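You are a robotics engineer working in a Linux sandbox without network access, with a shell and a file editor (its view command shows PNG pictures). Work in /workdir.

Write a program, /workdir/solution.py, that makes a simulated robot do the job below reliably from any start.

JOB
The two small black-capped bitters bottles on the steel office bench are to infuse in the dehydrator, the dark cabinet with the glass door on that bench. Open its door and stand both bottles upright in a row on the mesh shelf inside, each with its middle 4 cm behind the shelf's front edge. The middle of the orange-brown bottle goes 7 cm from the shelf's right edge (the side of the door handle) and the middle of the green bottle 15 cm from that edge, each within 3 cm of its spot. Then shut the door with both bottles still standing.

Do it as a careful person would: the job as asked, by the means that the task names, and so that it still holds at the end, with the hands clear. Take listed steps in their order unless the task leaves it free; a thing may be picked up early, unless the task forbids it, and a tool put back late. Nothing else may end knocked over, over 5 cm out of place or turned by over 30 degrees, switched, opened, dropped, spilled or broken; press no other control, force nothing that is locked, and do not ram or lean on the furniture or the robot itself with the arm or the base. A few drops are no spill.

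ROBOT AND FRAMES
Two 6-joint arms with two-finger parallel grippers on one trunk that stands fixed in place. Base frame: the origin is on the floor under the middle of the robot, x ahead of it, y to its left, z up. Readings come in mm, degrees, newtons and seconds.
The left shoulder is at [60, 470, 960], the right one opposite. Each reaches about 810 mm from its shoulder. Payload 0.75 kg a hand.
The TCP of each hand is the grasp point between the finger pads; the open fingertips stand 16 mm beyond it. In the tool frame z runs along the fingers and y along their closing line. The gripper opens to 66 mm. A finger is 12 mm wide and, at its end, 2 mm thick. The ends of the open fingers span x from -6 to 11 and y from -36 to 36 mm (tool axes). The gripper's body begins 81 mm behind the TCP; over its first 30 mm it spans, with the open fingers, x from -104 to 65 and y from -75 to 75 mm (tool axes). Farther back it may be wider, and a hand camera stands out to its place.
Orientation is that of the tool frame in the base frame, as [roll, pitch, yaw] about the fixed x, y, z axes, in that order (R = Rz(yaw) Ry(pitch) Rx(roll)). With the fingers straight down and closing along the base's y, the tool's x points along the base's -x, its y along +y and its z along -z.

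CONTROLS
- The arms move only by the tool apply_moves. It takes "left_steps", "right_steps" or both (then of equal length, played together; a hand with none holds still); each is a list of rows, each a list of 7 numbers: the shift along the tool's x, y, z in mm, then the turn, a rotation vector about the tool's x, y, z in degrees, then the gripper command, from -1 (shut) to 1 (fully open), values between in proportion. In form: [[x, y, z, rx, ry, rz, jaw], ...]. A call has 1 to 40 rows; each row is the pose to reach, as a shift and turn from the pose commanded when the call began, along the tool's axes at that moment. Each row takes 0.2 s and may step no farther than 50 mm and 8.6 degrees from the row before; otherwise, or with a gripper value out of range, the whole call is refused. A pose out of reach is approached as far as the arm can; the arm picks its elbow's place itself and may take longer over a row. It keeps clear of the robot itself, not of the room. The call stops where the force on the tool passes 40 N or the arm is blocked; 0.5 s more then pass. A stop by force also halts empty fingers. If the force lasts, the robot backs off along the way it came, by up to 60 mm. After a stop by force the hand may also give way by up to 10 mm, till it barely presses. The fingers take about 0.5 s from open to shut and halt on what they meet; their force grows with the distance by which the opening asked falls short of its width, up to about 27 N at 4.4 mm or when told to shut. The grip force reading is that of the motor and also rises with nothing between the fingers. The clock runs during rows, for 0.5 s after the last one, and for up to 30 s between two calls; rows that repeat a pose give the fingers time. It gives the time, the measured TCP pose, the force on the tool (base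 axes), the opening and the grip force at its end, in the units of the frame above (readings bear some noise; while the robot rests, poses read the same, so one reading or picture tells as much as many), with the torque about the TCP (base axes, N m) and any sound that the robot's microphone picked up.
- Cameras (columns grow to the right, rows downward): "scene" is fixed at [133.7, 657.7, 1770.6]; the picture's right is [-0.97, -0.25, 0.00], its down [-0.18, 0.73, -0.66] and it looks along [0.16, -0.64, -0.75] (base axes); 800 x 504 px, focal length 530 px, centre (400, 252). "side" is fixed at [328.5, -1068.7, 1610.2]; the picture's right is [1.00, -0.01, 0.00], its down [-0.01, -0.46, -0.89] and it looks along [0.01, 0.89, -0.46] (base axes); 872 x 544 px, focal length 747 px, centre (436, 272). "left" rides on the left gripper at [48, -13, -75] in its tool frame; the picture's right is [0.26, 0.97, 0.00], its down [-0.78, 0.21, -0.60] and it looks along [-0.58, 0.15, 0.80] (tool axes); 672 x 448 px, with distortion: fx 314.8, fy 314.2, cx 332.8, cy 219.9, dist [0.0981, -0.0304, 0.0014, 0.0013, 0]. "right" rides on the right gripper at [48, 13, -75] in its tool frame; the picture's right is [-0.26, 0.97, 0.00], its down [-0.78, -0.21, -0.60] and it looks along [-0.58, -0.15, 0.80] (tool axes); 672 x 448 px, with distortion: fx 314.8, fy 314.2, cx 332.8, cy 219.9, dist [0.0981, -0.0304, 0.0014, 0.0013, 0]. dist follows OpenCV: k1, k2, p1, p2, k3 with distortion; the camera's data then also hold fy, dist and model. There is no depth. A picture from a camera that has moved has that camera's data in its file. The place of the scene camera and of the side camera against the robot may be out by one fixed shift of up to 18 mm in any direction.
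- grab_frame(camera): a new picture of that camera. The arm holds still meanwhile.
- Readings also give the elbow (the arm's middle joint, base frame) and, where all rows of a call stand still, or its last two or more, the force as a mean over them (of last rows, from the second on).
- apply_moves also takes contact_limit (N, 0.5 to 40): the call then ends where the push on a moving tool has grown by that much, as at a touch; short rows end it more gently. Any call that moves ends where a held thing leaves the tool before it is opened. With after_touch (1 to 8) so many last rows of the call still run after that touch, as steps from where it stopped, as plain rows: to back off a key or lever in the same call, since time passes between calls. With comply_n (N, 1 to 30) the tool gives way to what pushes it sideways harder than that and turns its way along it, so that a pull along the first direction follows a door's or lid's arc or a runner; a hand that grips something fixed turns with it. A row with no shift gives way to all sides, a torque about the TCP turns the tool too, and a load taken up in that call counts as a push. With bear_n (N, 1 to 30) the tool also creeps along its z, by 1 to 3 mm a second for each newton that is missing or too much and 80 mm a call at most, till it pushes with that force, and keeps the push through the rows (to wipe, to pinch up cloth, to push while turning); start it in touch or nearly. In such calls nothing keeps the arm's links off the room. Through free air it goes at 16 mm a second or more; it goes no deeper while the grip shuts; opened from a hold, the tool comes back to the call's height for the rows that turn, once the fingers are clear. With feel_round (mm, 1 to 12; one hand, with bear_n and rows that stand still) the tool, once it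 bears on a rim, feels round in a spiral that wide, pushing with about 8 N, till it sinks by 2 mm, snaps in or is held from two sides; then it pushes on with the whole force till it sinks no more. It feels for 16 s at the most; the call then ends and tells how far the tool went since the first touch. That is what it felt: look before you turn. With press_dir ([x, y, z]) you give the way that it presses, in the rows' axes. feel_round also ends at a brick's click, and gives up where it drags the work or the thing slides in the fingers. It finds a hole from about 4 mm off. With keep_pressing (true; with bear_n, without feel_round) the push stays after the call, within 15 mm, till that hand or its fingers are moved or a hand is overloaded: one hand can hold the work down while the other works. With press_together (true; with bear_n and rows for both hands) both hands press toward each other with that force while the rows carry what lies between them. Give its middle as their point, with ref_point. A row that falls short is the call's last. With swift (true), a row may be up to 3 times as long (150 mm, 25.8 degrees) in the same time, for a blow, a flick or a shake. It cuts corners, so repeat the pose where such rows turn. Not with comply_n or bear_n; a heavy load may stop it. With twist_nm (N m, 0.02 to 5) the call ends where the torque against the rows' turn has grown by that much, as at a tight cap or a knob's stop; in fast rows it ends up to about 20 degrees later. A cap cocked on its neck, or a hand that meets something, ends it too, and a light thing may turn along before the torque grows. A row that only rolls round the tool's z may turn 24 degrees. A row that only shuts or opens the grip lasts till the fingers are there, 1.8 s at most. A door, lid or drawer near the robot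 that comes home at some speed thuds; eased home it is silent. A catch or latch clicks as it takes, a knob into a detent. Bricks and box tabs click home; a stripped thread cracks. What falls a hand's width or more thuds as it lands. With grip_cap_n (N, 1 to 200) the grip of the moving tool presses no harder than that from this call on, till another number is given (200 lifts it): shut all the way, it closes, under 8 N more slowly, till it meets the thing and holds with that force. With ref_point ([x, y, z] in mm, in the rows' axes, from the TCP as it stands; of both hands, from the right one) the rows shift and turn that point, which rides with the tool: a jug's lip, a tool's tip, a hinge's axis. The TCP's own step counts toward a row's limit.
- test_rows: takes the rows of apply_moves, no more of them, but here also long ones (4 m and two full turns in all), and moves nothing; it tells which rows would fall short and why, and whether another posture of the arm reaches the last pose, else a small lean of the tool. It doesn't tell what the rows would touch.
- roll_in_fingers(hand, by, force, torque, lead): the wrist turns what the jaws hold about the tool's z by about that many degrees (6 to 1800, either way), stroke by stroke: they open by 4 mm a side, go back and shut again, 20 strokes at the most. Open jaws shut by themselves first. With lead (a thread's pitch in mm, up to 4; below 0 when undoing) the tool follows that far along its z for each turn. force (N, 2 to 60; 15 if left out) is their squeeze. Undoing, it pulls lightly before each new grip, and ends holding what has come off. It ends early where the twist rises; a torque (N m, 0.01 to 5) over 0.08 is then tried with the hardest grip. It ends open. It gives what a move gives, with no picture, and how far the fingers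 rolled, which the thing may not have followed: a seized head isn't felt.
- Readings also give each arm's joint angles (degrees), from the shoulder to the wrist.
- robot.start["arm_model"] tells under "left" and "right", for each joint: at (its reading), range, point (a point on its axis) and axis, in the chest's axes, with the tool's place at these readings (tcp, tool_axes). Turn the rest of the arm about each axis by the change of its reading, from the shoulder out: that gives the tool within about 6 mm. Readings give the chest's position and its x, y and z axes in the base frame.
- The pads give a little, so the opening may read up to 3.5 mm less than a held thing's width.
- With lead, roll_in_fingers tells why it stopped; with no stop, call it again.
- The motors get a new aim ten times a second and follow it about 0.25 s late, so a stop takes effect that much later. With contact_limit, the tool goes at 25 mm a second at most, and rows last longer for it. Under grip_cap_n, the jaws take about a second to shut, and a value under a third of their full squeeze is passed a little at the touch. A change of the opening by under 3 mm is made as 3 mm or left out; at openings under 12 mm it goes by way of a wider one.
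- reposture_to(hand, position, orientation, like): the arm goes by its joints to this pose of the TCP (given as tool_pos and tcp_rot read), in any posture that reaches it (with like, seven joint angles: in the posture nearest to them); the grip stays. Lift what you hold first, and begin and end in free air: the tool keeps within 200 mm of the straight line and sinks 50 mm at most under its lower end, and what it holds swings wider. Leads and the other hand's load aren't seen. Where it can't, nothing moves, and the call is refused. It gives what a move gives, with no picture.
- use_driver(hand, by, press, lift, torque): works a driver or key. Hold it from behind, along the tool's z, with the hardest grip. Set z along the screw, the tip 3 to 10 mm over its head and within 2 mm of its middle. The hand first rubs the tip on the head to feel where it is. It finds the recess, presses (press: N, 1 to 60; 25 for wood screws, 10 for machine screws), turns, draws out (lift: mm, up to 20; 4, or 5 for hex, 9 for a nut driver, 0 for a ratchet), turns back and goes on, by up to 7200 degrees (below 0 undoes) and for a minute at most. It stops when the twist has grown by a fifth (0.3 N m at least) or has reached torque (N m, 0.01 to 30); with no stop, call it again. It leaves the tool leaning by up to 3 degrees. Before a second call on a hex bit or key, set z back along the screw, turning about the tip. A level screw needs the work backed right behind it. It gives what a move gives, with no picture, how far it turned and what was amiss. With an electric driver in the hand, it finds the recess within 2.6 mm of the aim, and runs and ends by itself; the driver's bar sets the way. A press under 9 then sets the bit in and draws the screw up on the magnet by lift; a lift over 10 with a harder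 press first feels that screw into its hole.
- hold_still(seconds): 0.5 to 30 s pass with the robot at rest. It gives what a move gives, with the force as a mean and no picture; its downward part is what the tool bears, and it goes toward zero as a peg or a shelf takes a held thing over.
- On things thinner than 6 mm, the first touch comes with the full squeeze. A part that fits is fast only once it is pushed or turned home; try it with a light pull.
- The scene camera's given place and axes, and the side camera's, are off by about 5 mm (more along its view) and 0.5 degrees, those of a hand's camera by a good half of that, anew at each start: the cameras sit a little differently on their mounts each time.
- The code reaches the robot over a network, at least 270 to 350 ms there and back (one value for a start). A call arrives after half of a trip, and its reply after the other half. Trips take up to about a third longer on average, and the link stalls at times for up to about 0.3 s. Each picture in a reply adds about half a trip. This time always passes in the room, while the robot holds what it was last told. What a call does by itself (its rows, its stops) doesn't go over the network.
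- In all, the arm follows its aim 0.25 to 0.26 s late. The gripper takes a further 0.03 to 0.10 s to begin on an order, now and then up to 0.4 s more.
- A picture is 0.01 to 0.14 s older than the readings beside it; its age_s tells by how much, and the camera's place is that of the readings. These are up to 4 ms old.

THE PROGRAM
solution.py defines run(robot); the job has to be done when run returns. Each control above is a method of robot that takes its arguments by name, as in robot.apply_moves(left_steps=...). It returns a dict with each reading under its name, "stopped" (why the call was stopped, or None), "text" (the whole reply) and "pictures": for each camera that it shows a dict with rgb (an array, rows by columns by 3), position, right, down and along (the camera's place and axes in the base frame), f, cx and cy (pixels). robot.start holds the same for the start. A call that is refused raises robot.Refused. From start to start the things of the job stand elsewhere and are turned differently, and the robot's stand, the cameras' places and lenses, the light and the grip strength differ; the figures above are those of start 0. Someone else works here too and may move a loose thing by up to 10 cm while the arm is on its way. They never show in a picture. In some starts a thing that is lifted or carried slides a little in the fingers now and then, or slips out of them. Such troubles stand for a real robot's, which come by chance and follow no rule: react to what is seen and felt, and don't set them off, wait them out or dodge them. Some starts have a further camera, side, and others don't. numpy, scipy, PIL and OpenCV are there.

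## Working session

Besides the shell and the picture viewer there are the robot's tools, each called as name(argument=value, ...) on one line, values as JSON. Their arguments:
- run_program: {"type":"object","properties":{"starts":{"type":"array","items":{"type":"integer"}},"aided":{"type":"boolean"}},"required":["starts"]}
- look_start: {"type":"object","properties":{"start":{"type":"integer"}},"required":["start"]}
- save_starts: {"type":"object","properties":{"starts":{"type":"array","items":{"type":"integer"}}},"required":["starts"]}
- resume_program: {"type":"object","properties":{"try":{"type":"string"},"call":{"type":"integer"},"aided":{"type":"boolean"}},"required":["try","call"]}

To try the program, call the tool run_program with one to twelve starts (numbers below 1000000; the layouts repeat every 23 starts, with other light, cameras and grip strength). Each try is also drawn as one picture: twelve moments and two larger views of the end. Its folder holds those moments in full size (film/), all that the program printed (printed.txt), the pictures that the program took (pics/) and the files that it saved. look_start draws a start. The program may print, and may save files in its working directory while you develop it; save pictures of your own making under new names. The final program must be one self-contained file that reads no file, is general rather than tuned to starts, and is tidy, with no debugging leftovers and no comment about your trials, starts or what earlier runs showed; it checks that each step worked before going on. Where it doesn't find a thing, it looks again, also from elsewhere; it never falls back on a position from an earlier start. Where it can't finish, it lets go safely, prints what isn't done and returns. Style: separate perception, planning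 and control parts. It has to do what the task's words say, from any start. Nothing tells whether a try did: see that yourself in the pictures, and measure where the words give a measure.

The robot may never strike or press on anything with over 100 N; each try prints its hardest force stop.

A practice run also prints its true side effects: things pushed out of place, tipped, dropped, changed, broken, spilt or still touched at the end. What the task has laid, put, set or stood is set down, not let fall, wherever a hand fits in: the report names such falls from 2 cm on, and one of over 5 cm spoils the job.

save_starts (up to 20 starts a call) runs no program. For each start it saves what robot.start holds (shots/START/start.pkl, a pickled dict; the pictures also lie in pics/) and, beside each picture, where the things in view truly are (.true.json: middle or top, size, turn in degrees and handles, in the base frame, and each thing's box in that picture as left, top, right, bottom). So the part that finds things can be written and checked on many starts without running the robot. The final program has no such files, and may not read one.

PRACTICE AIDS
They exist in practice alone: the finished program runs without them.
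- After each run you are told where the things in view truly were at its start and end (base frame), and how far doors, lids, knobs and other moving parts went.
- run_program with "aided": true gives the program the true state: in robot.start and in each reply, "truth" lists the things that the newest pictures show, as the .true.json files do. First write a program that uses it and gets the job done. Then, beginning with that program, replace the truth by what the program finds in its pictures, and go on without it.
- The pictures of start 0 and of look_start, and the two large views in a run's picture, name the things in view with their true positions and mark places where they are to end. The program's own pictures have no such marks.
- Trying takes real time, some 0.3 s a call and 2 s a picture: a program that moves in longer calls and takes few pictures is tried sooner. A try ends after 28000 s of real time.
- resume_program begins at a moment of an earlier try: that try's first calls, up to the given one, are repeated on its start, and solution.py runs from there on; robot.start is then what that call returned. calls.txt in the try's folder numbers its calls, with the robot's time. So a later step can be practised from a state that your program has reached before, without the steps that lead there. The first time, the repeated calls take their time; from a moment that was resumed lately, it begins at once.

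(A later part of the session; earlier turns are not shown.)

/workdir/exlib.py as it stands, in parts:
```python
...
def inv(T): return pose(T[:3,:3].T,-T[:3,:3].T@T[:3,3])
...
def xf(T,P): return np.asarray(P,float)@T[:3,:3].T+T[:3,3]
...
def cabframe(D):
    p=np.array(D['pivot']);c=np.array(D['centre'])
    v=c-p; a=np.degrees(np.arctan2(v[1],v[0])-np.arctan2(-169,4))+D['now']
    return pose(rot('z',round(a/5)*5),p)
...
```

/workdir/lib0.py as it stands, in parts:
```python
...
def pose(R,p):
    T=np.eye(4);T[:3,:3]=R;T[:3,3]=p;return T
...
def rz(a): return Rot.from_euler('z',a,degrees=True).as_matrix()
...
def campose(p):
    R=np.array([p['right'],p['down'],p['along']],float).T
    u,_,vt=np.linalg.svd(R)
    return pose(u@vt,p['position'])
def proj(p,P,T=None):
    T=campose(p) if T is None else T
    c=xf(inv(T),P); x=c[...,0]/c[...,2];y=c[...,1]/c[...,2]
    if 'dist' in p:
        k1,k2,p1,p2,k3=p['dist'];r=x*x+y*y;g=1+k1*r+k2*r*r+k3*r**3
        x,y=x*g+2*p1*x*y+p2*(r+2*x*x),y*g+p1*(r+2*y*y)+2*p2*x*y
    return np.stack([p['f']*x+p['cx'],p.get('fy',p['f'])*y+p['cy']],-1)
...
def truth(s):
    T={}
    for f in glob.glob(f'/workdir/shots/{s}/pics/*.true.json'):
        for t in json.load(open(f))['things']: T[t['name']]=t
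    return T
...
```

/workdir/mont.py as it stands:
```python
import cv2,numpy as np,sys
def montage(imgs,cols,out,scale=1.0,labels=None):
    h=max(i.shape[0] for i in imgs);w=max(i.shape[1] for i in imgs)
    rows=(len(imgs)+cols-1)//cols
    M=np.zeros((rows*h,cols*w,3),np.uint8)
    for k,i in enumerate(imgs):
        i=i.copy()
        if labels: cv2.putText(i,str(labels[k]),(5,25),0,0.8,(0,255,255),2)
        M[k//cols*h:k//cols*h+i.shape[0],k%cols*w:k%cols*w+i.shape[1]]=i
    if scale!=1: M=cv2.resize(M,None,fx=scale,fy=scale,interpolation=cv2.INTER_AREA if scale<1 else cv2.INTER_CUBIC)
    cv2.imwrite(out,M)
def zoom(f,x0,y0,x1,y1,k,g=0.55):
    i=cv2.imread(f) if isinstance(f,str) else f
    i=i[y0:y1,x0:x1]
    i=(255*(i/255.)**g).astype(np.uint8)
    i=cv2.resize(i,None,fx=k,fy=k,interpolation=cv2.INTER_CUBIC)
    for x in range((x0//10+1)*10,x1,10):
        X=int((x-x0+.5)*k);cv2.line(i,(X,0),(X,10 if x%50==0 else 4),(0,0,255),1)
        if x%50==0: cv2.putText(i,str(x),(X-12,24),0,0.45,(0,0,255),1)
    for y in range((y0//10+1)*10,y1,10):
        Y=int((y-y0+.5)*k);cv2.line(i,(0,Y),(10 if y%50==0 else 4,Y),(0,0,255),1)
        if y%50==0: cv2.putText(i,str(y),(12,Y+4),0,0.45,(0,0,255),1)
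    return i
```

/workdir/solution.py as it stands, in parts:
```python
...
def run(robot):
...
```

run_program(starts=[3,12], aided=true)

```text
start 3: the program ran to its end; ended at 76 s after 70 calls; force stops 1, the hardest at 47 N; side effects: dehydrator start was pressed out of turn; picture: runs/004_start3/film.png
truly, at the start (base frame, mm): dehydrator door middle [539.0, -3.0, 1034.0], turned to 0.0 degrees (shut 0.0, open 105.0); orange bitters bottle middle [381.0, -253.0, 972.0], turned 177.0 degrees; celery bitters bottle middle [499.0, -218.0, 972.0], turned 85.0 degrees; dehydrator dry key middle [531.0, -100.0, 1195.0], slid to -0.0 (shut 0.0, open 4.0); tip cup middle [457.0, 468.0, 935.0], turned 170.0 degrees; two-unit coin middle [457.0, 484.0, 905.0], turned -137.0 degrees; fifty-cent coin middle [471.0, 460.0, 905.0], turned 63.0 degrees; orange slice middle [450.0, 650.0, 903.0], turned 90.0 degrees; coin counter switch middle [574.0, 350.0, 985.0], turned to -0.0 degrees (shut 0.0, open 44.0); orange slice middle [447.0, 30.0, 903.0], turned -114.0 degrees
truly, at the end (base frame, mm): dehydrator door middle [383.0, 92.0, 1034.0], turned to 65.5 degrees (shut 0.0, open 105.0); orange bitters bottle middle [381.0, -253.0, 972.0], turned 177.0 degrees; drying mesh top [677.0, 0.0, 963.0], turned -90.0 degrees; celery bitters bottle middle [499.0, -218.0, 972.0], turned 85.0 degrees; dehydrator dry key middle [531.0, -100.0, 1195.0], slid to -0.0 (shut 0.0, open 4.0); orange slice middle [447.0, 30.0, 903.0], turned -114.0 degrees; tip cup middle [457.0, 468.0, 935.0], turned 170.0 degrees; two-unit coin middle [457.0, 484.0, 905.0], turned -137.0 degrees; fifty-cent coin middle [471.0, 460.0, 905.0], turned 63.0 degrees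; orange slice middle [450.0, 650.0, 903.0], turned 90.0 degrees; coin counter switch middle [574.0, 350.0, 985.0], turned to -0.0 degrees (shut 0.0, open 44.0); dehydrator tray middle [702.0, 0.0, 963.0], slid to 0.0 (shut 0.0, open 220.0)
truly, parts that move: dehydrator door turns from 0 (shut) to 105 (open) degrees: 0 at the start, 0 to 68.1 on the way, 65.5 at the end; dehydrator dry key slides from 0 (shut) to 4 (open) mm: -0 at the start, -0 to 4 on the way, -0 at the end; coin counter switch turns from 0 (shut) to 44 (open) degrees: -0 at the start, -0 to -0 on the way, -0 at the end; dehydrator tray slides from 0 (shut) to 220 (open) mm: 0 at the start, 0 to 0 on the way, 0 at the end; dehydrator fan turns from 0 (shut) to 360 (open) degrees: 0 at the start, 0 to 0 on the way, 0 at the end
  7.5] F [1.9, 2.5, 5.9] w 65.7 0.1 q [  56.6   16.     0.   116.9 -133.4   68.8  146.8] [] []
look t 64.0 stop None pos [ 494.  -124.7 1104.6] err [ 59.  -90.7 -30.4] [ 0.2 -2.9  7.3] F [-11.1, -10.2, 0.8] w 65.7 0.0 q [  51.2   16.5    0.   108.1 -135.2   60.1  143.3] [] []
look t 65.7 stop None pos [ 543.  -120.  1107.7] err [ 58.  -86.  -27.3] [ 0.2 -2.8  7.3] F [-10.5, -9.8, 0.3] w 65.7 0.1 q [  46.5   21.8    0.    98.8 -137.7   54.3  143.3] [] []
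look t 67.4 stop None pos [ 581.8  -96.7 1095.1] err [ 46.8 -62.7 -24.9] [-0.1 -3.   9. ] F [-17.1, -5.7, 0.7] w 64.7 0.0 q [  44.3   29.7    0.    88.2 -140.4   50.1  144. ] [] []
look t 69.2 stop stopped in row 2 (right hand): the force on the tool passed its limit at 47 N (the readings are from after the stop); the commanded pose is now the measured one pos [ 597.1  -92.3 1090.3] err [ 22.1 -58.3 -19.7] [-1.4 -3.2  8.4] F [-3.7, 3.7, 0.9] w 64.7 0.0 q [  43.6   32.8    0.    83.9 -140.1   49.   142. ] [] []
clock: 69.2
left_tool_pos: [300.0, 469.7, 1157.9]
left_tcp_rot: [179.8, -0.6, -179.9]
left_force: [-0.1, 0.2, 1.1]
left_ft_torque: [-0.04, -0.04, 0.01]
left_grip_width: 65.9
left_gripper_force: 0.0
left_joint angles: [0.2, -19.2, 0.0, 90.8, -0.3, 109.0, 0.2]
left_elbow: [17.0, 470.0, 1262.9]
right_tool_pos: [597.1, -92.3, 1090.3]
right_tcp_rot: [-8.5, 76.9, 5.1]
right_force: [-3.7, 3.7, 0.9]
right_ft_torque: [-0.51, 0.93, -0.94]
right_grip_width: 64.7
right_gripper_force: 0.0
right_joint angles: [43.6, 32.8, 0.0, 83.9, -140.1, 49.0, 142.0]
right_elbow: [214.0, -324.1, 1180.1]
right joints allow a turn about the tool's z of: [30.0, -320.0]
chest position: [-0.5, -0.3, 960.0]
chest axes: [[1.0, 0.0, 0.0007], [0.0, 1.0, 0.0003], [-0.0007, -0.0003, 1.0]]
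stops so far: 1, the hardest at 47 N
stopped in row 2 (right hand): the force on the tool passed its limit at 47 N (the readings are from after the stop); the commanded pose is now the measured one
{'name': 'dehydrator door', 'centre': [388.0, 83.0, 1034.0], 'handles': [[249.0, 52.0, 1035.0]], 'moves': 'turns', 'axis': [0.0, 0.0, -1.0], 'pivot': [535.0, 166.0, 900.0], 'now': 61.9, 'shut_open': [0.0, 105.0]}
out t 73.0 stop None pos [ 417.8  -33.1 1099.2] err [  2.8   0.9 -10.8] [-0.6  0.1  1. ] F [5.8, 10.6, -4.9] w 65.7 0.1 q [  68.7   25.1    0.    92.9 -112.6   71.2  123.5] [] []
repost t 75.3 stop None pos [ 337.8  -27.6 1135. ] err [  2.8   6.4 -25. ] [-2.9  0.9 -0.1] F [0.2, -3.0, -9.2] w 65.7 0.0 q [ 73.7  19.7   0.   61.9 -46.1  81.7  67.4] [] []

start 12: the program ran to its end; ended at 80 s after 70 calls; force stops 1, the hardest at 40 N; side effects: none; picture: runs/004_start12/film.png
truly, at the start (base frame, mm): dehydrator door middle [489.0, -53.0, 1034.0], turned to 0.0 degrees (shut 0.0, open 105.0); orange bitters bottle middle [340.0, -276.0, 972.0], turned 90.0 degrees; celery bitters bottle middle [469.0, -291.0, 972.0], turned 85.0 degrees; dehydrator dry key middle [481.0, -150.0, 1195.0], slid to -0.0 (shut 0.0, open 4.0); tip cup middle [407.0, 414.0, 935.0], turned 170.0 degrees; one-unit coin middle [393.0, 406.0, 905.0], turned -46.0 degrees; two-unit coin middle [407.0, 430.0, 905.0], turned -137.0 degrees; fifty-cent coin middle [421.0, 406.0, 905.0], turned 63.0 degrees; orange slice middle [400.0, 600.0, 903.0], turned 90.0 degrees; coin counter switch middle [524.0, 300.0, 985.0], turned to -0.0 degrees (shut 0.0, open 44.0); orange slice middle [397.0, -20.0, 903.0], turned -114.0 degrees; date label printer print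 key middle [637.0, 680.0, 1014.0], slid to -0.0 (shut 0.0, open 4.0)
truly, at the end (base frame, mm): dehydrator door middle [336.0, 37.0, 1034.0], turned to 63.7 degrees (shut 0.0, open 105.0); orange bitters bottle middle [340.0, -276.0, 972.0], turned 90.0 degrees; drying mesh top [627.0, -50.0, 963.0], turned -90.0 degrees; celery bitters bottle middle [469.0, -291.0, 972.0], turned 85.0 degrees; dehydrator dry key middle [481.0, -150.0, 1195.0], slid to -0.0 (shut 0.0, open 4.0); tip cup middle [407.0, 414.0, 935.0], turned 170.0 degrees; orange slice middle [397.0, -20.0, 903.0], turned -114.0 degrees; one-unit coin middle [393.0, 406.0, 905.0], turned -46.0 degrees; two-unit coin middle [407.0, 430.0, 905.0], turned -137.0 degrees; fifty-cent coin middle [421.0, 406.0, 905.0], turned 63.0 degrees; orange slice middle [400.0, 600.0, 903.0], turned 90.0 degrees; coin counter switch middle [524.0, 300.0, 985.0], turned to -0.0 degrees (shut 0.0, open 44.0); dehydrator tray middle [652.0, -50.0, 963.0], slid to 0.0 (shut 0.0, open 220.0); date label printer print key middle [637.0, 680.0, 1014.0], slid to -0.0 (shut 0.0, open 4.0)
truly, parts that move: dehydrator door turns from 0 (shut) to 105 (open) degrees: 0 at the start, 0 to 76.3 on the way, 63.7 at the end; dehydrator dry key slides from 0 (shut) to 4 (open) mm: -0 at the start, -0 to -0 on the way, -0 at the end; coin counter switch turns from 0 (shut) to 44 (open) degrees: -0 at the start, -0 to -0 on the way, -0 at the end; date label printer print key slides from 0 (shut) to 4 (open) mm: -0 at the start, -0 to -0 on the way, -0 at the end; dehydrator fan turns from 0 (shut) to 360 (open) degrees: 0 at the start, 0 to 0 on the way, 0 at the end; dehydrator tray slides from 0 (shut) to 220 (open) mm: 0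 at the start, 0 to 0 on the way, 0 at the end
  1.1] F [0.6, 3.4, 7.5] w 65.9 0.1 q [  65.1   11.2    0.   127.2 -121.3   80.2  146.9] [] []
look t 67.4 stop None pos [ 436.6 -165.9 1077.3] err [ 51.6 -81.9 -57.7] [ 0.5 -1.   0.8] F [-2.6, 0.6, -11.2] w 65.9 0.1 q [  57.5   11.2    0.   121.5 -125.7   71.5  143. ] [] []
look t 69.2 stop None pos [ 482.4 -166.2 1094.7] err [ 47.4 -82.2 -40.3] [ 1.9 -2.   1.1] F [-11.9, -10.5, 0.5] w 65.9 0.1 q [  51.2   13.6    0.   114.5 -130.2   65.8  143.7] [] []
look t 71.1 stop None pos [ 519.6 -143.5 1083.4] err [ 34.6 -59.5 -36.6] [ 1.7 -2.2  4. ] F [-25.6, -0.6, 2.6] w 64.4 0.0 q [  48.1   20.2    0.   106.8 -135.3   61.7  146.3] [] []
look t 72.9 stop None pos [ 555.3 -133.8 1075.3] err [ 30.3 -49.8 -34.7] [ 0.4 -2.5  4.6] F [-35.9, -1.8, 1.9] w 64.0 0.1 q [  45.1   25.7    0.    99.4 -138.2   58.3  146.1] [] []
{'name': 'dehydrator door', 'centre': [336.0, 37.0, 1034.0], 'handles': [[196.0, 10.0, 1035.0]], 'moves': 'turns', 'axis': [0.0, 0.0, -1.0], 'pivot': [485.0, 116.0, 900.0], 'now': 63.5, 'shut_open': [0.0, 105.0]}
out t 76.0 stop stopped in row 3 (right hand): the force on the tool passed its limit at 40 N (the readings are from after the stop); the commanded pose is now the measured one pos [ 544.2 -134.8 1074.8] err [179.2 -50.8 -35.2] [ 1.  -2.9  5. ] F [-12.3, -10.8, 2.2] w 62.9 0.1 q [  45.9   24.5    0.   101.9 -138.4   59.9  147.3] [] []
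clock: 76.0
left_tool_pos: [299.5, 469.2, 1158.4]
left_tcp_rot: [179.9, -0.6, 180.0]
left_force: [-0.2, 0.0, 0.2]
left_ft_torque: [-0.03, -0.01, 0.01]
left_grip_width: 65.9
left_gripper_force: 0.0
left_joint angles: [0.3, -19.3, 0.0, 90.8, -0.1, 109.1, 0.2]
left_elbow: [17.1, 469.9, 1263.1]
right_tool_pos: [544.2, -134.8, 1074.8]
right_tcp_rot: [2.6, 77.0, 12.5]
right_force: [-12.3, -10.8, 2.2]
right_ft_torque: [0.17, -0.22, -0.31]
right_grip_width: 62.9
right_gripper_force: 0.1
right_joint angles: [45.9, 24.5, 0.0, 101.9, -138.4, 59.9, 147.3]
right_elbow: [183.8, -342.1, 1208.1]
right joints allow a turn about the tool's z of: [20.0, -320.0]
chest position: [-0.0, 0.2, 960.0]
chest axes: [[1.0, -0.0001, 0.0], [0.0001, 1.0, 0.0], [0.0, 0.0, 1.0]]
stops so far: 1, the hardest at 40 N
stopped in row 3 (right hand): the force on the tool passed its limit at 40 N (the readings are from after the stop); the commanded pose is now the measured one
repost t 78.8 stop None pos [ 287.1  -78.5 1138.6] err [  2.1   5.5 -21.4] [-2.7  0.6 -0.4] F [1.7, -0.6, -9.6] w 62.5 0.0 q [ 78.8   6.5   0.   80.1 -47.9  82.1  75. ] [] []
```

```bash
cd /workdir; for s in 3 12; do grep -v '^left_\|^chest\|^right\|^clock' runs/004_start$s/printed.txt | sed 's/.*.now.: \([0-9.]*\).*/   door \1/' | cut -c1-210 | sed -n '8,38p'; done
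```

```text
pre t 17.4 stop None pos [ 448.8 -155.7 1106.9] err [  3.8 -15.7   6.9] [-0.  -1.1  4.7] F [-10.3, -11.4, -5.3] w 40.0 0.0 q [ 51.8   1.5   0.   96.1 -49.8  47.   65.6] [] []
at t 19.8 stop None pos [ 514.4 -149.8 1070.3] err [ 3.4 -9.8 10.3] [ 0.1 -1.2  4.5] F [-20.1, -16.1, -3.3] w 40.5 1.3 q [ 45.2  11.6   0.   90.  -49.7  39.4  64. ] [] []
grip t 21.9 stop None pos [ 513.  -139.7 1069.1] err [2.  0.3 9.1] [ 2.8 -1.2  4.7] F [-9.0, -2.3, 0.0] w 5.7 33.1 q [ 45.7  12.1   0.   89.7 -49.7  38.1  66.6] [] []
open15 t 24.3 stop None pos [ 442.4 -125.2 1067.8] err [ 9.5 -4.9  7.8] [ 3.3 -1.7  4.9] F [15.9, 23.8, 5.3] w 6.9 33.2 q [ 55.2   6.7   0.   96.9 -54.7  45.9  78.1] [] []
   door 13.3
open30 t 26.6 stop None pos [ 368.6  -91.  1066.1] err [ 6.  -9.1  6.1] [ 3.2 -2.5  5.9] F [18.4, 17.7, -1.0] w 8.3 32.9 q [ 67.4   6.3   0.   97.2 -56.4  56.9  86.8] [] []
   door 28.0
open45 t 28.9 stop None pos [ 319.8  -53.1 1065.1] err [ 15.2 -26.5   5.1] [ 2.5 -3.6  3.9] F [23.6, 5.9, -1.9] w 8.3 32.7 q [ 76.4  12.5   0.   88.6 -55.6  69.4  91.9] [] []
   door 39.1
open60 t 31.2 stop None pos [ 271.8    7.1 1063.8] err [  8.8 -34.6   3.8] [ 2.9 -3.   1.9] F [7.8, -16.2, -1.1] w 8.3 32.9 q [ 83.4  24.8   0.   69.  -52.   82.2  92.6] [] []
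   door 53.2
open75 t 33.5 stop None pos [ 239.8   82.1 1068.6] err [ -0.8 -36.5   8.6] [ 3.3 -3.6  1.7] F [2.3, -17.7, 0.4] w 9.0 33.0 q [ 87.4  52.1   0.   19.  -52.2 101.   79.1] [] []
   door 68.0
open90 t 35.0 stop None pos [ 239.6   83.2 1063.9] err [   0.7 -115.3    3.9] [ 2.5 -5.   3.8] F [3.7, -17.3, 0.2] w 8.5 33.3 q [ 87.4  53.3   0.   17.6 -52.2 101.6  78.6] [] []
   door 68.0
grip t 38.1 stop None pos [ 228.2   87.1 1060. ] err [ -10.7 -111.4    0. ] [-0.4 -3.5  7.5] F [-0.3, -8.6, -0.1] w 26.6 0.1 q [ 88.3  55.    0.   14.2 -51.2 102.9  73.4] [] []
back t 39.2 stop None pos [ 223.5   86.9 1059.7] err [  34.4 -119.1  -48.9] [-0.7 -3.3  7.6] F [0.5, 0.8, 0.4] w 26.6 0.0 q [ 88.8  55.9   0.   12.5 -51.4 104.   72.7] [] []
look2 t 42.3 stop None pos [ 208.9 -105.9 1109.4] err [  53.9 -121.9  -50.6] [-0.8 -3.2  7.1] F [-1.0, 14.5, 4.3] w 65.7 0.0 q [ 90.8  -6.9   0.  103.6 -53.2  74.   84.3] [] []
look t 44.6 stop None pos [ 340.4 -116.6 1122.1] err [  55.4 -112.6  -37.9] [-0.3 -3.4  7.3] F [-6.1, -12.8, -6.6] w 65.7 0.0 q [ 65.9  -0.3   0.   89.  -37.1  67.7  60.4] [] []
look t 46.8 stop None pos [ 424.9  -55.5 1063.7] err [  49.9 -101.5  -36.3] [-0.4 -2.7  7.9] F [-8.0, -17.1, -7.3] w 65.7 0.0 q [ 62.6  23.3   0.   69.2 -45.4  69.9  74.2] [] []
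look t 49.3 stop None pos [ 458.3 -187.1 1108.8] err [ 73.3 -93.1 -41.2] [-0.7 -2.   7.2] F [12.7, 10.5, 6.0] w 65.7 0.1 q [37.2 -0.5  0.  90.8 -6.  48.6  6.6] [] []
look t 51.7 stop None pos [ 493.   -92.8 1088.8] err [ 58.  -92.8 -31.2] [ 0.  -2.9  7.5] F [-15.7, -17.3, -10.5] w 65.7 0.1 q [ 48.1  28.1   0.   50.3 -21.3  76.5  40.9] [] []
look t 53.5 stop None pos [ 528.4  -84.  1069.7] err [ 63.4 -84.   -0.3] [ 1.  -5.7  8.1] F [10.7, 13.0, 23.4] w 65.7 0.1 q [ 48.1  27.    0.   61.3 -32.4  57.8  49.2] [] []
look t 55.4 stop None pos [ 518.3 -106.7 1068.2] err [ 43.3 -42.7  -1.8] [-0.7 -6.8 15.4] F [-7.6, 25.1, 20.3] w 65.7 0.1 q [ 43.   20.2   0.   70.4 -17.5  51.3  23. ] [] ['heard: click']
look t 57.7 stop None pos [ 477.1  -88.3 1053.7] err [ 62.1 -88.3 -46.3] [-1.1 -1.7  7.5] F [11.2, 15.6, -0.6] w 65.7 0.1 q [ 56.   17.2   0.   88.4 -65.5  47.   83.6] [] []
look t 60.0 stop None pos [ 452.1 -123.7 1054.2] err [ 67.1 -89.7 -45.8] [-1.  -1.8  7.3] F [8.5, 13.3, -2.6] w 65.7 0.0 q [  56.9   10.1    0.   112.4 -110.    47.9  125.5] [] []
look t 62.0 stop None pos [ 448.3 -127.7 1072.7] err [ 63.3 -93.7 -27.3] [ 0.4 -3.   7.5] F [1.9, 2.5, 5.9] w 65.7 0.1 q [  56.6   16.     0.   116.9 -133.4   68.8  146.8] [] []
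look t 64.0 stop None pos [ 494.  -124.7 1104.6] err [ 59.  -90.7 -30.4] [ 0.2 -2.9  7.3] F [-11.1, -10.2, 0.8] w 65.7 0.0 q [  51.2   16.5    0.   108.1 -135.2   60.1  143.3] [] []
look t 65.7 stop None pos [ 543.  -120.  1107.7] err [ 58.  -86.  -27.3] [ 0.2 -2.8  7.3] F [-10.5, -9.8, 0.3] w 65.7 0.1 q [  46.5   21.8    0.    98.8 -137.7   54.3  143.3] [] []
look t 67.4 stop None pos [ 581.8  -96.7 1095.1] err [ 46.8 -62.7 -24.9] [-0.1 -3.   9. ] F [-17.1, -5.7, 0.7] w 64.7 0.0 q [  44.3   29.7    0.    88.2 -140.4   50.1  144. ] [] []
look t 69.2 stop stopped in row 2 (right hand): the force on the tool passed its limit at 47 N (the readings are from after the stop); the commanded pose is now the measured one pos [ 597.1  -92.3 1090.3] err [
pre t 17.8 stop None pos [ 392.6 -190.8 1106.7] err [-2.4 -0.8  6.7] [ 0.7 -0.2 -0.1] F [-1.0, 2.9, 6.9] w 40.0 0.1 q [ 57.4  -8.    0.  106.6 -53.   54.3  74.7] [] []
at t 20.4 stop None pos [ 456.9 -191.6 1059.1] err [-4.1 -1.6 -0.9] [-0.3  0.4 -0. ] F [-10.3, -10.7, -2.9] w 40.0 0.1 q [ 48.5   1.2   0.  105.  -55.2  43.4  74.9] [] []
grip t 22.8 stop None pos [ 457.7 -189.  1059.4] err [-3.3  1.  -0.6] [-0.   0.3  0.2] F [-9.6, -7.7, 0.5] w 8.9 33.0 q [ 48.5   1.5   0.  104.7 -55.2  43.1  75. ] [] []
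open15 t 25.2 stop None pos [ 388.2 -172.4 1060.3] err [ 5.3 -2.1  0.3] [-0.4 -0.4 -0.5] F [7.9, 6.2, 5.7] w 7.0 33.0 q [ 60.3  -2.1   0.  108.4 -57.   55.1  84.5] [] []
   door 14.1
open30 t 27.7 stop None pos [ 314.7 -132.9 1060.7] err [ 2.1 -1.   0.7] [ 0.1 -0.7  0.1] F [2.1, -9.8, 0.0] w 7.0 32.9 q [ 74.   -0.1   0.  105.2 -55.3  67.8  92.5] [] []
   door 29.9
open45 t 30.1 stop None pos [ 259.4  -80.2 1060.6] err [ 4.8 -3.6  0.6] [-0.2 -0.8 -0.1] F [4.1, -13.6, 0.3] w 6.7 33.1 q [ 83.7   8.7   0.   93.3 -52.4  79.2  96.5] [] []
   door 44.5
open60 t 32.6 stop None pos [ 215.4  -11.2 1059.7] err [ 2.4 -2.9 -0.3] [ 0.8 -1.1 -1.3] F [0.2, -21.8, -2.6] w 6.7 32.6 q [ 89.7  23.    0.   71.7 -49.8  90.2  97.5] [] []
   door 59.8
open75 t 35.0 stop None pos [ 188.6   69.  1057.8] err [-2.   0.4 -2.2] [ 1.2 -1.1 -1.3] F [-0.5, -30.8, -4.0] w 7.4 33.2 q [ 92.1  49.6   0.   24.5 -50.5 106.6  85.1] [] []
   door 75.5
open90 t 36.7 stop None pos [ 187.6   72.7 1057.6] err [ -1.3 -75.8  -2.4] [ 1.  -2.6  0.9] F [-1.5, -15.5, 0.2] w 7.4 33.1 q [ 92.1  54.2   0.   15.7 -51.6 109.5  81.7] [] []
   door 76.3
grip t 40.4 stop None pos [ 187.5   72.7 1058.2] err [ -1.4 -75.8  -1.8] [ 1.  -2.6  0.9] F [0.5, -9.0, -2.6] w 26.6 0.0 q [ 92.1  54.4   0.   15.1 -51.7 109.6  81.5] [] []
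back t 41.5 stop None pos [ 187.5   72.7 1058.4] err [ 48.4 -83.3 -50.2] [ 1.1 -2.5  0.8] F [1.8, -6.8, -1.1] w 26.6 0.1 q [ 92.1  54.4   0.   15.1 -51.7 109.6  81.5] [] []
look2 t 44.5 stop None pos [ 154.2 -117.6 1101.5] err [ 49.2 -83.6 -58.5] [ 0.9 -2.6  0. ] F [-3.2, 14.0, 4.5] w 65.9 0.1 q [100.9  -5.1   0.  103.1 -52.9  85.6  97.2] [] []
look t 47.2 stop None pos [ 281.7 -142.  1110.7] err [ 46.7 -88.  -49.3] [ 1.6 -2.4  0.8] F [-5.1, -12.0, -6.5] w 65.9 0.0 q [ 74.2  -6.9   0.   98.3 -40.4  73.6  75.4] [] []
look t 49.4 stop None pos [ 372.8  -87.3 1057.8] err [ 47.8 -83.3 -42.2] [ 1.8 -1.8  1.3] F [-7.3, -15.9, -6.1] w 65.9 0.1 q [ 67.1  15.2   0.   82.1 -46.6  73.1  86.9] [] []
look t 52.0 stop None pos [ 388.7 -224.5 1096.3] err [ 53.7 -80.5 -53.7] [ 1.1 -1.5  0.5] F [10.2, 11.2, 7.2] w 65.9 0.2 q [ 41.8 -14.7   0.  108.5 -14.5  46.5  22.6] [] []
look t 54.5 stop None pos [ 435.  -135.5 1078.2] err [ 50.  -85.5 -41.8] [ 1.8 -2.1  0.9] F [-9.6, -14.1, -8.6] w 65.9 0.0 q [ 50.6  12.7   0.   75.8 -24.3  70.1  54.2] [] []
look t 56.3 stop None pos [ 467.1 -129.1 1035.7] err [ 52.1 -79.1 -34.3] [ 2.4 -1.9  0.7] F [0.9, 3.4, 7.0] w 65.9 0.0 q [ 50.6  15.1   0.   84.5 -36.7  55.2  65.4] [] []
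look t 58.3 stop None pos [ 458.3 -159.7 1016.7] err [ 33.3 -45.7 -53.3] [-1.2 -1.6  8. ] F [-8.9, 28.5, 1.5] w 65.9 0.1 q [ 44.3   9.    0.   94.4 -23.   46.   37.3] [] []
look t 60.7 stop None pos [ 418.1 -130.9 1060.4] err [ 53.1 -80.9 -39.6] [ 2.4 -2.   0.9] F [2.6, 3.2, 5.5] w 65.9 0.1 q [ 61.3   6.9   0.  101.9 -68.4  54.6  96.5] [] []
look t 62.9 stop None pos [ 390.6 -163.4 1046.9] err [ 55.6 -79.4 -53.1] [ 1.  -1.1  0.6] F [8.3, 13.1, -4.2] w 65.9 0.0 q [  64.9    3.1    0.   123.4 -101.8   60.1  128.2] [] []
look t 65.4 stop None pos [ 387.4 -164.7 1060.7] err [ 52.4 -80.7 -39.3] [ 2.5 -2.   1.1] F [0.6, 3.4, 7.5] w 65.9 0.1 q [  65.1   11.2    0.   127.2 -121.3   80.2  146.9] [] []
look t 67.4 stop None pos [ 436.6 -165.9 1077.3] err [ 51.6 -81.9 -57.7] [ 0.5 -1.   0.8] F [-2.6, 0.6, -11.2] w 65.9 0.1 q [  57.5   11.2    0.   121.5 -125.7   71.5  143. ] [] []
look t 69.2 stop None pos [ 482.4 -166.2 1094.7] err [ 47.4 -82.2 -40.3] [ 1.9 -2.   1.1] F [-11.9, -10.5, 0.5] w 65.9 0.1 q [  51.2   13.6    0.   114.5 -130.2   65.8  143.7] [] []
look t 71.1 stop None pos [ 519.6 -143.5 1083.4] err [ 34.6 -59.5 -36.6] [ 1.7 -2.2  4. ] F [-25.6, -0.6, 2.6] w 64.4 0.0 q [  48.1   20.2    0.   106.8 -135.3   61.7  146.3] [] []
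look t 72.9 stop None pos [ 555.3 -133.8 1075.3] err [ 30.3 -49.8 -34.7] [ 0.4 -2.5  4.6] F [-35.9, -1.8, 1.9] w 64.0 0.1 q [  45.1   25.7    0.    99.4 -138.2   58.3  146.1] [] []
```

```bash
cd /workdir; python -c "
import pickle
for s in (3,12):
  L=pickle.load(open(f'runs/004_start{s}/log.pkl','rb'))
  for i,(tag,cmd,r) in enumerate(L):
    ex=[l for l in r['text'].split('\n') if not l.startswith(('left_','right_','chest','clock','taken','right joints allow'))]
    if ex: print(s,i,tag,ex,[k for k in r if not k.startswith(('left_','right_','chest','clock','taken','right joints allow'))])
"; head -7 runs/004_start3/printed.txt | cut -c1-200; head -12 runs/004_start3/calls.txt | cut -c1-200
```

```text
3 4 look ['right hand out of reach, approached as far as the arm can: row 3 (row 3: the arm is stretched; short by 30.0 mm and 5.0 degrees)'] ['stopped', 'text', 'right hand out of reach, approached as far as the arm can', 'truth', 'pictures']
3 30 open90 ['right hand out of reach, approached as far as the arm can: row 1 (row 1: the arm is stretched; short by 17.0 mm and 1.0 degrees)'] ['stopped', 'text', 'right hand out of reach, approached as far as the arm can', 'truth', 'pictures']
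3 35 back ['right hand out of reach, approached as far as the arm can: row 1 (row 1: the arm is stretched; short by 8.0 mm and 0.0 degrees)'] ['stopped', 'text', 'right hand out of reach, approached as far as the arm can', 'truth', 'pictures']
3 49 look ['heard: click'] ['stopped', 'text', 'heard', 'truth', 'pictures']
3 63 look ['stops so far: 1, the hardest at 47 N', 'stopped in row 2 (right hand): the force on the tool passed its limit at 47 N (the readings are from after the stop); the commanded pose is now the measured one'] ['stopped', 'text', 'stops so far', 'stopped in row 2 (right hand)', 'truth', 'pictures']
3 67 out ['stops so far: 1, the hardest at 47 N'] ['stopped', 'text', 'stops so far', 'truth', 'pictures']
3 68 repost ['stops so far: 1, the hardest at 47 N'] ['stopped', 'text', 'stops so far', 'truth', 'pictures']
12 30 open90 ['right hand out of reach, approached as far as the arm can: row 1 (row 1: the arm is stretched; short by 14.0 mm and 0.0 degrees)'] ['stopped', 'text', 'right hand out of reach, approached as far as the arm can', 'truth', 'pictures']
12 35 back ['right hand out of reach, approached as far as the arm can: row 1 (row 1: the arm is stretched; short by 10.0 mm and 3.0 degrees)'] ['stopped', 'text', 'right hand out of reach, approached as far as the arm can', 'truth', 'pictures']
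12 67 out ['stops so far: 1, the hardest at 40 N', 'stopped in row 3 (right hand): the force on the tool passed its limit at 40 N (the readings are from after the stop); the commanded pose is now the measured one'] ['stopped', 'text', 'stops so far', 'stopped in row 3 (right hand)', 'truth', 'pictures']
12 68 repost ['stops so far: 1, the hardest at 40 N'] ['stopped', 'text', 'stops so far', 'truth', 'pictures']
look t 2.3 stop None pos [ 314.8 -131.3 1164. ] err [-0.2  2.7 -6. ] [-1.1  0.6 -0.2] F [6.7, 15.3, 9.4] w 65.9 0.1 q [ 68.5  -5.4   0.   87.1 -36.4  72.9  56.3] [] []
look t 4.4 stop None pos [ 254.9  -35.2 1168.1] err [-0.1 -1.2 -1.9] [-0.2  0.2  0.4] F [-1.7, -17.2, -10.3] w 65.9 0.1 q [ 84.2  13.7   0.   64.8 -48.6  89.1  73.9] [] []
look t 6.7 stop None pos [ 274.3   17.2 1159.4] err [-10.7 -28.8  -0.6] [-0.5 -1.9  5.4] F [-0.9, -5.8, 0.4] w 65.9 0.1 q [ 82.1  44.3   0.   12.9 -50.8 109.7  62.7] [] []
look t 9.0 stop None pos [ 335.   -82.6 1191.8] err [  0.  -18.6  -8.2] [-1.2 -1.5  4.6] F [10.3, 21.4, 16.6] w 65.9 0.1 q [ 64.6  14.6   0.   50.2 -24.3  94.5  43.1] [] []
look t 11.1 stop None pos [ 396.2 -179.8 1159.2] err [ 11.2 -15.8  -0.8] [-0.8 -0.9  4.8] F [9.6, 10.8, 8.7] w 65.9 0.0 q [ 46.4  -9.6   0.   93.2 -15.7  53.5  20.5] [] []
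look t 13.4 stop None pos [ 382.4  -57.4 1133.7] err [ -2.6 -23.4   3.7] [-0.1 -1.4  5.5] F [-4.3, -16.5, -7.1] w 65.9 0.1 q [ 69.6  12.5   0.   79.5 -59.5  66.6  78.6] [] []
look t 15.7 stop None pos [ 413.8 -155.4 1127.1] err [  8.8 -15.4  -2.9] [-0.6 -1.1  4.7] F [8.2, 13.5, 5.2] w 65.9 0.0 q [ 56.5  -2.6   0.   97.  -49.8  52.8  65.8] [] []
1 2.3 s apply_moves
2 2.6 s grab_frame
3 4.4 s apply_moves
4 4.7 s grab_frame
5 6.7 s apply_moves
6 7.0 s grab_frame
7 9.0 s apply_moves
8 9.3 s grab_frame
9 11.1 s apply_moves
10 11.4 s grab_frame
11 13.4 s apply_moves
12 13.7 s grab_frame
```

```bash
cd /workdir; cat > kin0.py <<'E'
from lib0 import *
np.set_printoptions(precision=2,suppress=True,linewidth=200)
def Ry(a): return Rot.from_euler('y',a,degrees=True).as_matrix()
L1=np.array([59.55,0,300]);L2=300.;L3=199.75
def fk(q,side='right',L3=L3):
    sg=1 if side=='right' else -1
    a0,a1,a3,a4,a5,a6=sg*q[0],q[1],q[3],sg*q[4],q[5],sg*q[6]
    R=rz(a0)@Ry(a1);p=np.array([60,-470.*sg,960])+R@L1
    R=R@Ry(a3);p=p+R[:,2]*L2
    R=R@rz(a4)@Ry(a5)@rz(a6)
    return pose(R,p+R[:,2]*L3)
def ik(T,side='right'):
    sg=1 if side=='right' else -1
    w=T[:3,3]-T[:3,2]*L3-[60,-470.*sg,960]
    a0=np.degrees(np.arctan2(w[1],w[0]));r=np.hypot(w[0],w[1]);d=np.linalg.norm(w);l1=np.linalg.norm(L1);off=np.degrees(np.arctan2(L1[0],L1[2]))
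    c=(d*d-l1*l1-L2*L2)/(2*l1*L2)
    if c>1: return None
    e=np.degrees(np.arccos(c));a3=e+off
    a1=np.degrees(np.arctan2(r,w[2]))-np.degrees(np.arctan2(L2*np.sin(np.radians(e)),l1+L2*c))-off
    M=(rz(a0)@Ry(a1+a3)).T@T[:3,:3]
    a4,a5,a6=Rot.from_matrix(M).as_euler('ZYZ',degrees=True)
    return np.array([sg*a0,a1,0,a3,sg*a4,a5,sg*a6])
def meas(r,side='right'): return pose(Rot.from_euler('xyz',r[side+'_tcp_rot'],degrees=True).as_matrix(),r[side+'_tool_pos'])
if __name__=='__main__':
  for f,n in (('003_start0',22),('004_start12',29)):
    L=pickle.load(open(f'runs/{f}/log.pkl','rb'));last=None
    for tag,cmd,r in L[:n]:
        if 'right_tool_pos' not in r: continue
        q=np.array(r['right_joint angles']);T=fk(q);M=meas(r)
        qc=ik(cmd)
        print(tag.ljust(7),'fk-meas',T[:3,3]-M[:3,3],'lag',(qc-ik(M))[[0,1,3,4,5,6]],'moved',None if last is None else np.round(qc-last)[[0,1,3,4,5,6]]);last=qc
E
python kin0.py
```

```text
look    fk-meas [-0.04 -0.19 -0.13] lag [-0.33 -0.88  0.09  0.25 -0.29 -0.69] moved None
pre     fk-meas [-0.33  0.02 -0.1 ] lag [-0.51  0.87  0.31 -0.64 -0.89  0.43] moved [-16.  11.   4. -15. -21.  11.]
at      fk-meas [-0.05 -0.06 -0.01] lag [-0.1   0.63 -0.78 -0.22 -0.24 -0.06] moved [ -9.  12.  -6.  -4. -11.   2.]
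grip    fk-meas [ 0.04  0.25 -0.59] lag [ 0.1   0.52 -0.66 -0.14 -0.03 -0.12] moved [0. 0. 0. 0. 0. 0.]
open15  fk-meas [-0.    0.09  0.07] lag [ 1.16 -0.01  0.23  0.22 -0.02  0.38] moved [12. -6.  8. -3.  9.  9.]
open30  fk-meas [ 0.19 -0.1   0.39] lag [ 0.13  1.07 -0.83  0.46 -0.   -0.08] moved [13.  0. -1.  0. 12.  6.]
open45  fk-meas [ 0.03 -0.03 -0.14] lag [-0.15  1.37 -1.    0.21 -0.11  0.07] moved [11.  7. -9.  2. 10.  3.]
open60  fk-meas [ 0.27 -0.06 -0.09] lag [-0.89  0.64 -0.2  -0.01 -0.51 -0.01] moved [  7.  12. -17.   2.   8.  -2.]
open75  fk-meas [ 0.32 -0.29  0.34] lag [-0.95  3.25 -5.24  0.15  1.06 -2.16] moved [  3.  17. -28.   1.   8.  -8.]
grip    fk-meas [ 0.22 -0.05 -0.11] lag [ 0.01  0.02 -0.05 -0.1   0.02 -0.02] moved [ 1. -3.  5. -0. -1.  2.]
look    fk-meas [-0.52 -0.01  0.32] lag [-0.09 -0.97  0.13  0.01 -0.37 -0.15] moved None
look    fk-meas [-0.1  -0.08 -0.22] lag [-0.27  0.57 -1.13  0.19  0.32 -0.14] moved [ 17.  21. -20. -11.  16.  20.]
look    fk-meas [ 0.17 -0.12  0.15] lag [-0.53  0.45 -1.14  0.29  0.29 -0.05] moved [ -5.  32. -50.   1.  20.  -7.]
look    fk-meas [-0.04 -0.09 -0.04] lag [-0.89 -1.54  0.26  0.99 -0.26 -0.7 ] moved [-16. -30.  32.  24. -15. -22.]
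look    fk-meas [-0.36  0.3  -0.29] lag [-0.78 -1.15  0.76  0.68 -0.94 -0.82] moved [-16. -26.  42.   3. -38. -19.]
look    fk-meas [ 0.07 -0.57  0.04] lag [-0.01  0.82 -1.14 -0.25  0.38  0.34] moved [ 22.  29. -18. -37.  17.  52.]
look    fk-meas [-0.11  0.11 -0.79] lag [-0.51 -1.33  0.47  0.47 -0.56 -0.3 ] moved [-12. -20.  20.   8. -13. -11.]
pre     fk-meas [-0.14  0.2  -0.15] lag [-0.27  0.75  0.33 -0.28 -0.51  0.14] moved [-6.  4.  1. -1. -9.  1.]
at      fk-meas [-0.12  0.    0.18] lag [-0.3   0.54 -0.62 -0.34 -0.47  0.26] moved [ -9.   9.  -3.  -2. -11.   0.]
grip    fk-meas [ 0.19 -0.41 -0.25] lag [-0.37  0.27 -0.28 -0.36 -0.21  0.16] moved [0. 0. 0. 0. 0. 0.]
open15  fk-meas [-0.21  0.11 -0.23] lag [ 0.63 -0.45  0.36  0.56 -0.06  0.02] moved [13. -4.  4. -1. 12.  9.]
open30  fk-meas [ 0.09 -0.17 -0.06] lag [ 0.16  0.14 -0.42  0.85  0.36 -0.43] moved [13.  3. -4.  2. 13.  8.]
open45  fk-meas [ 0.04  0.08 -0.32] lag [ 0.48  0.42 -0.88  0.9   0.4  -0.18] moved [ 10.   9. -12.   3.  11.   4.]
open60  fk-meas [-0.43  0.16  0.16] lag [ 0.03  0.22 -0.92  0.97 -0.06 -2.06] moved [  5.  14. -22.   3.  11.  -1.]
open75  fk-meas [-0.56  0.11  0.74] lag [-0.42  0.27 -1.44  0.74  0.5  -2.75] moved [  2.  27. -48.  -1.  17. -13.]
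```

```bash
cd /workdir; cat > data.py <<'E'
from kin0 import *
def load(run):
    L=pickle.load(open(f'/workdir/runs/{run}/log.pkl','rb'));out=[];last=None;C=None
    s=int(run.split('start')[1]);C=cabframe(truth(s%23)['dehydrator door'])
    door=0
    for i,(tag,cmd,r) in enumerate(L):
        if 'right_tool_pos' in r: last=r
        for t in r.get('truth',[]):
            if t['name']=='dehydrator door': door=t['now']
        for c,p in r.get('pictures',{}).items():
            out.append(dict(run=run,i=i,cam=c,p=p,r=last,C=C,door=door,tag=tag))
    return out
E
python -c "
from data import *
from mont import *
D=[d for r in ['004_start3','004_start12'] for d in load(r) if d['cam']=='right']
print(len(D))
S=[0,2,4,8,12,16,17,18,25,28,29,31,33,35,38,39,47,49,52,56]
montage([(255*(D[k]['p']['rgb'][...,::-1]/255.)**0.7).astype(np.uint8) for k in S],5,'v/a.png',0.55,S)
"
```

```text
64
```

View /workdir/v/a.png

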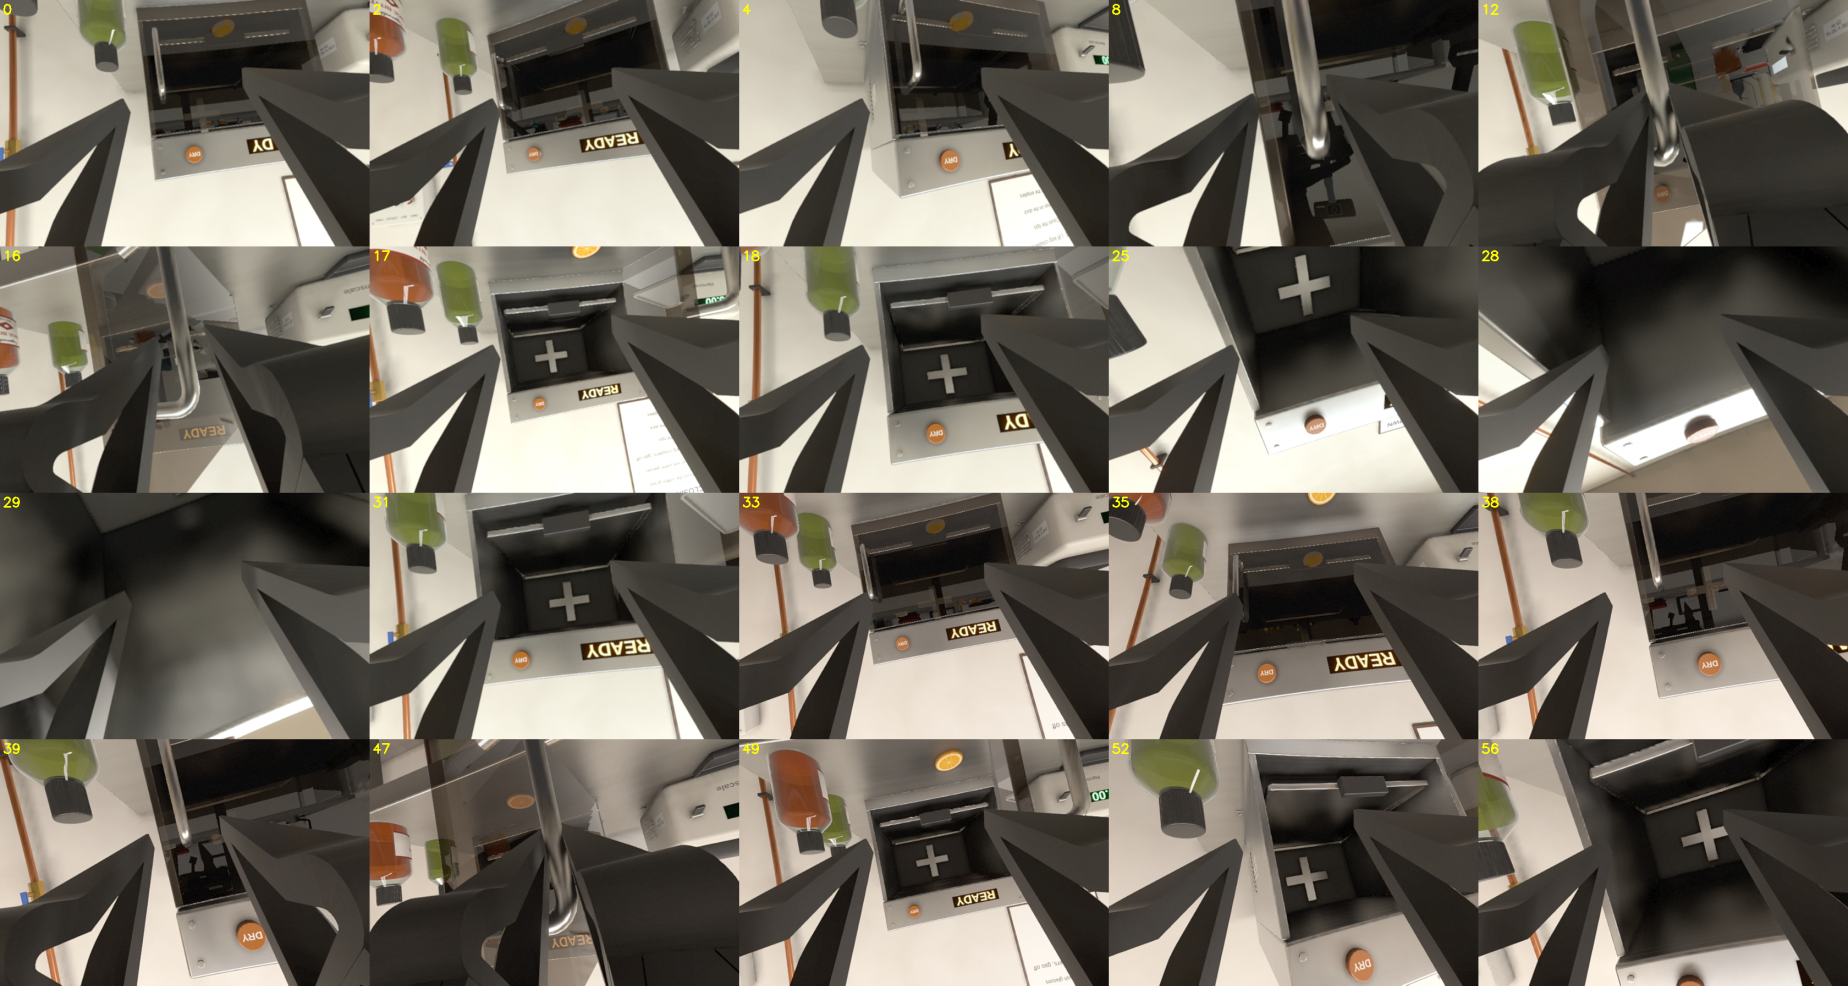

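```bash
cd /workdir; cat > fing.py <<'E'
from data import *
from mont import *
def finger_pts(w):
    h=w/2
    return np.array([[-6,h,16],[11,h,16],[-6,h+3,16],[11,h+3,16],[23,h,-45],[23,h+22,-45],[-22,h-2,-60],[-22,h+26,-45],[23,h+26,-66],[23,h,-66],[-22,h+26,-66]],float)
if __name__=='__main__':
  D=[d for r in ['003_start0','004_start3','004_start12'] for d in load(r) if d['cam']=='right']
  out=[]
  for w in (66,40,26,8):
    S=[d for d in D if abs(d['r']['right_grip_width']-w)<3]
    im=np.percentile(np.array([d['p']['rgb'] for d in S]),85,axis=0).astype(np.uint8)[...,::-1].copy()
    im=(255*(im/255.)**0.7).astype(np.uint8)
    d=S[0];Tc=inv(meas(d['r']))@campose(d['p']);print(Tc[:3,3])
    for sg in (1,-1):
        P=finger_pts(w)*[1,sg,1]
        a=np.linspace(0,1,12)[:,None,None,None];Q=(P[:,None]*a+P[None]*(1-a)).reshape(-1,3)
        c=xf(inv(Tc),Q);Q=Q[(c[:,2]>5)&(np.hypot(c[:,0],c[:,1])<1.9*c[:,2])]
        uv=proj(d['p'],Q,Tc)
        cv2.polylines(im,[cv2.convexHull(uv.astype(np.int32))],True,(0,0,255),1)
    out.append(im)
  montage(out,2,'v/a.png')
E
python fing.py
```

```text
[ 47.51  11.31 -74.87]
[ 48.1   11.63 -73.42]
[ 48.85  12.43 -75.79]
[ 47.5   11.66 -74.21]
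```

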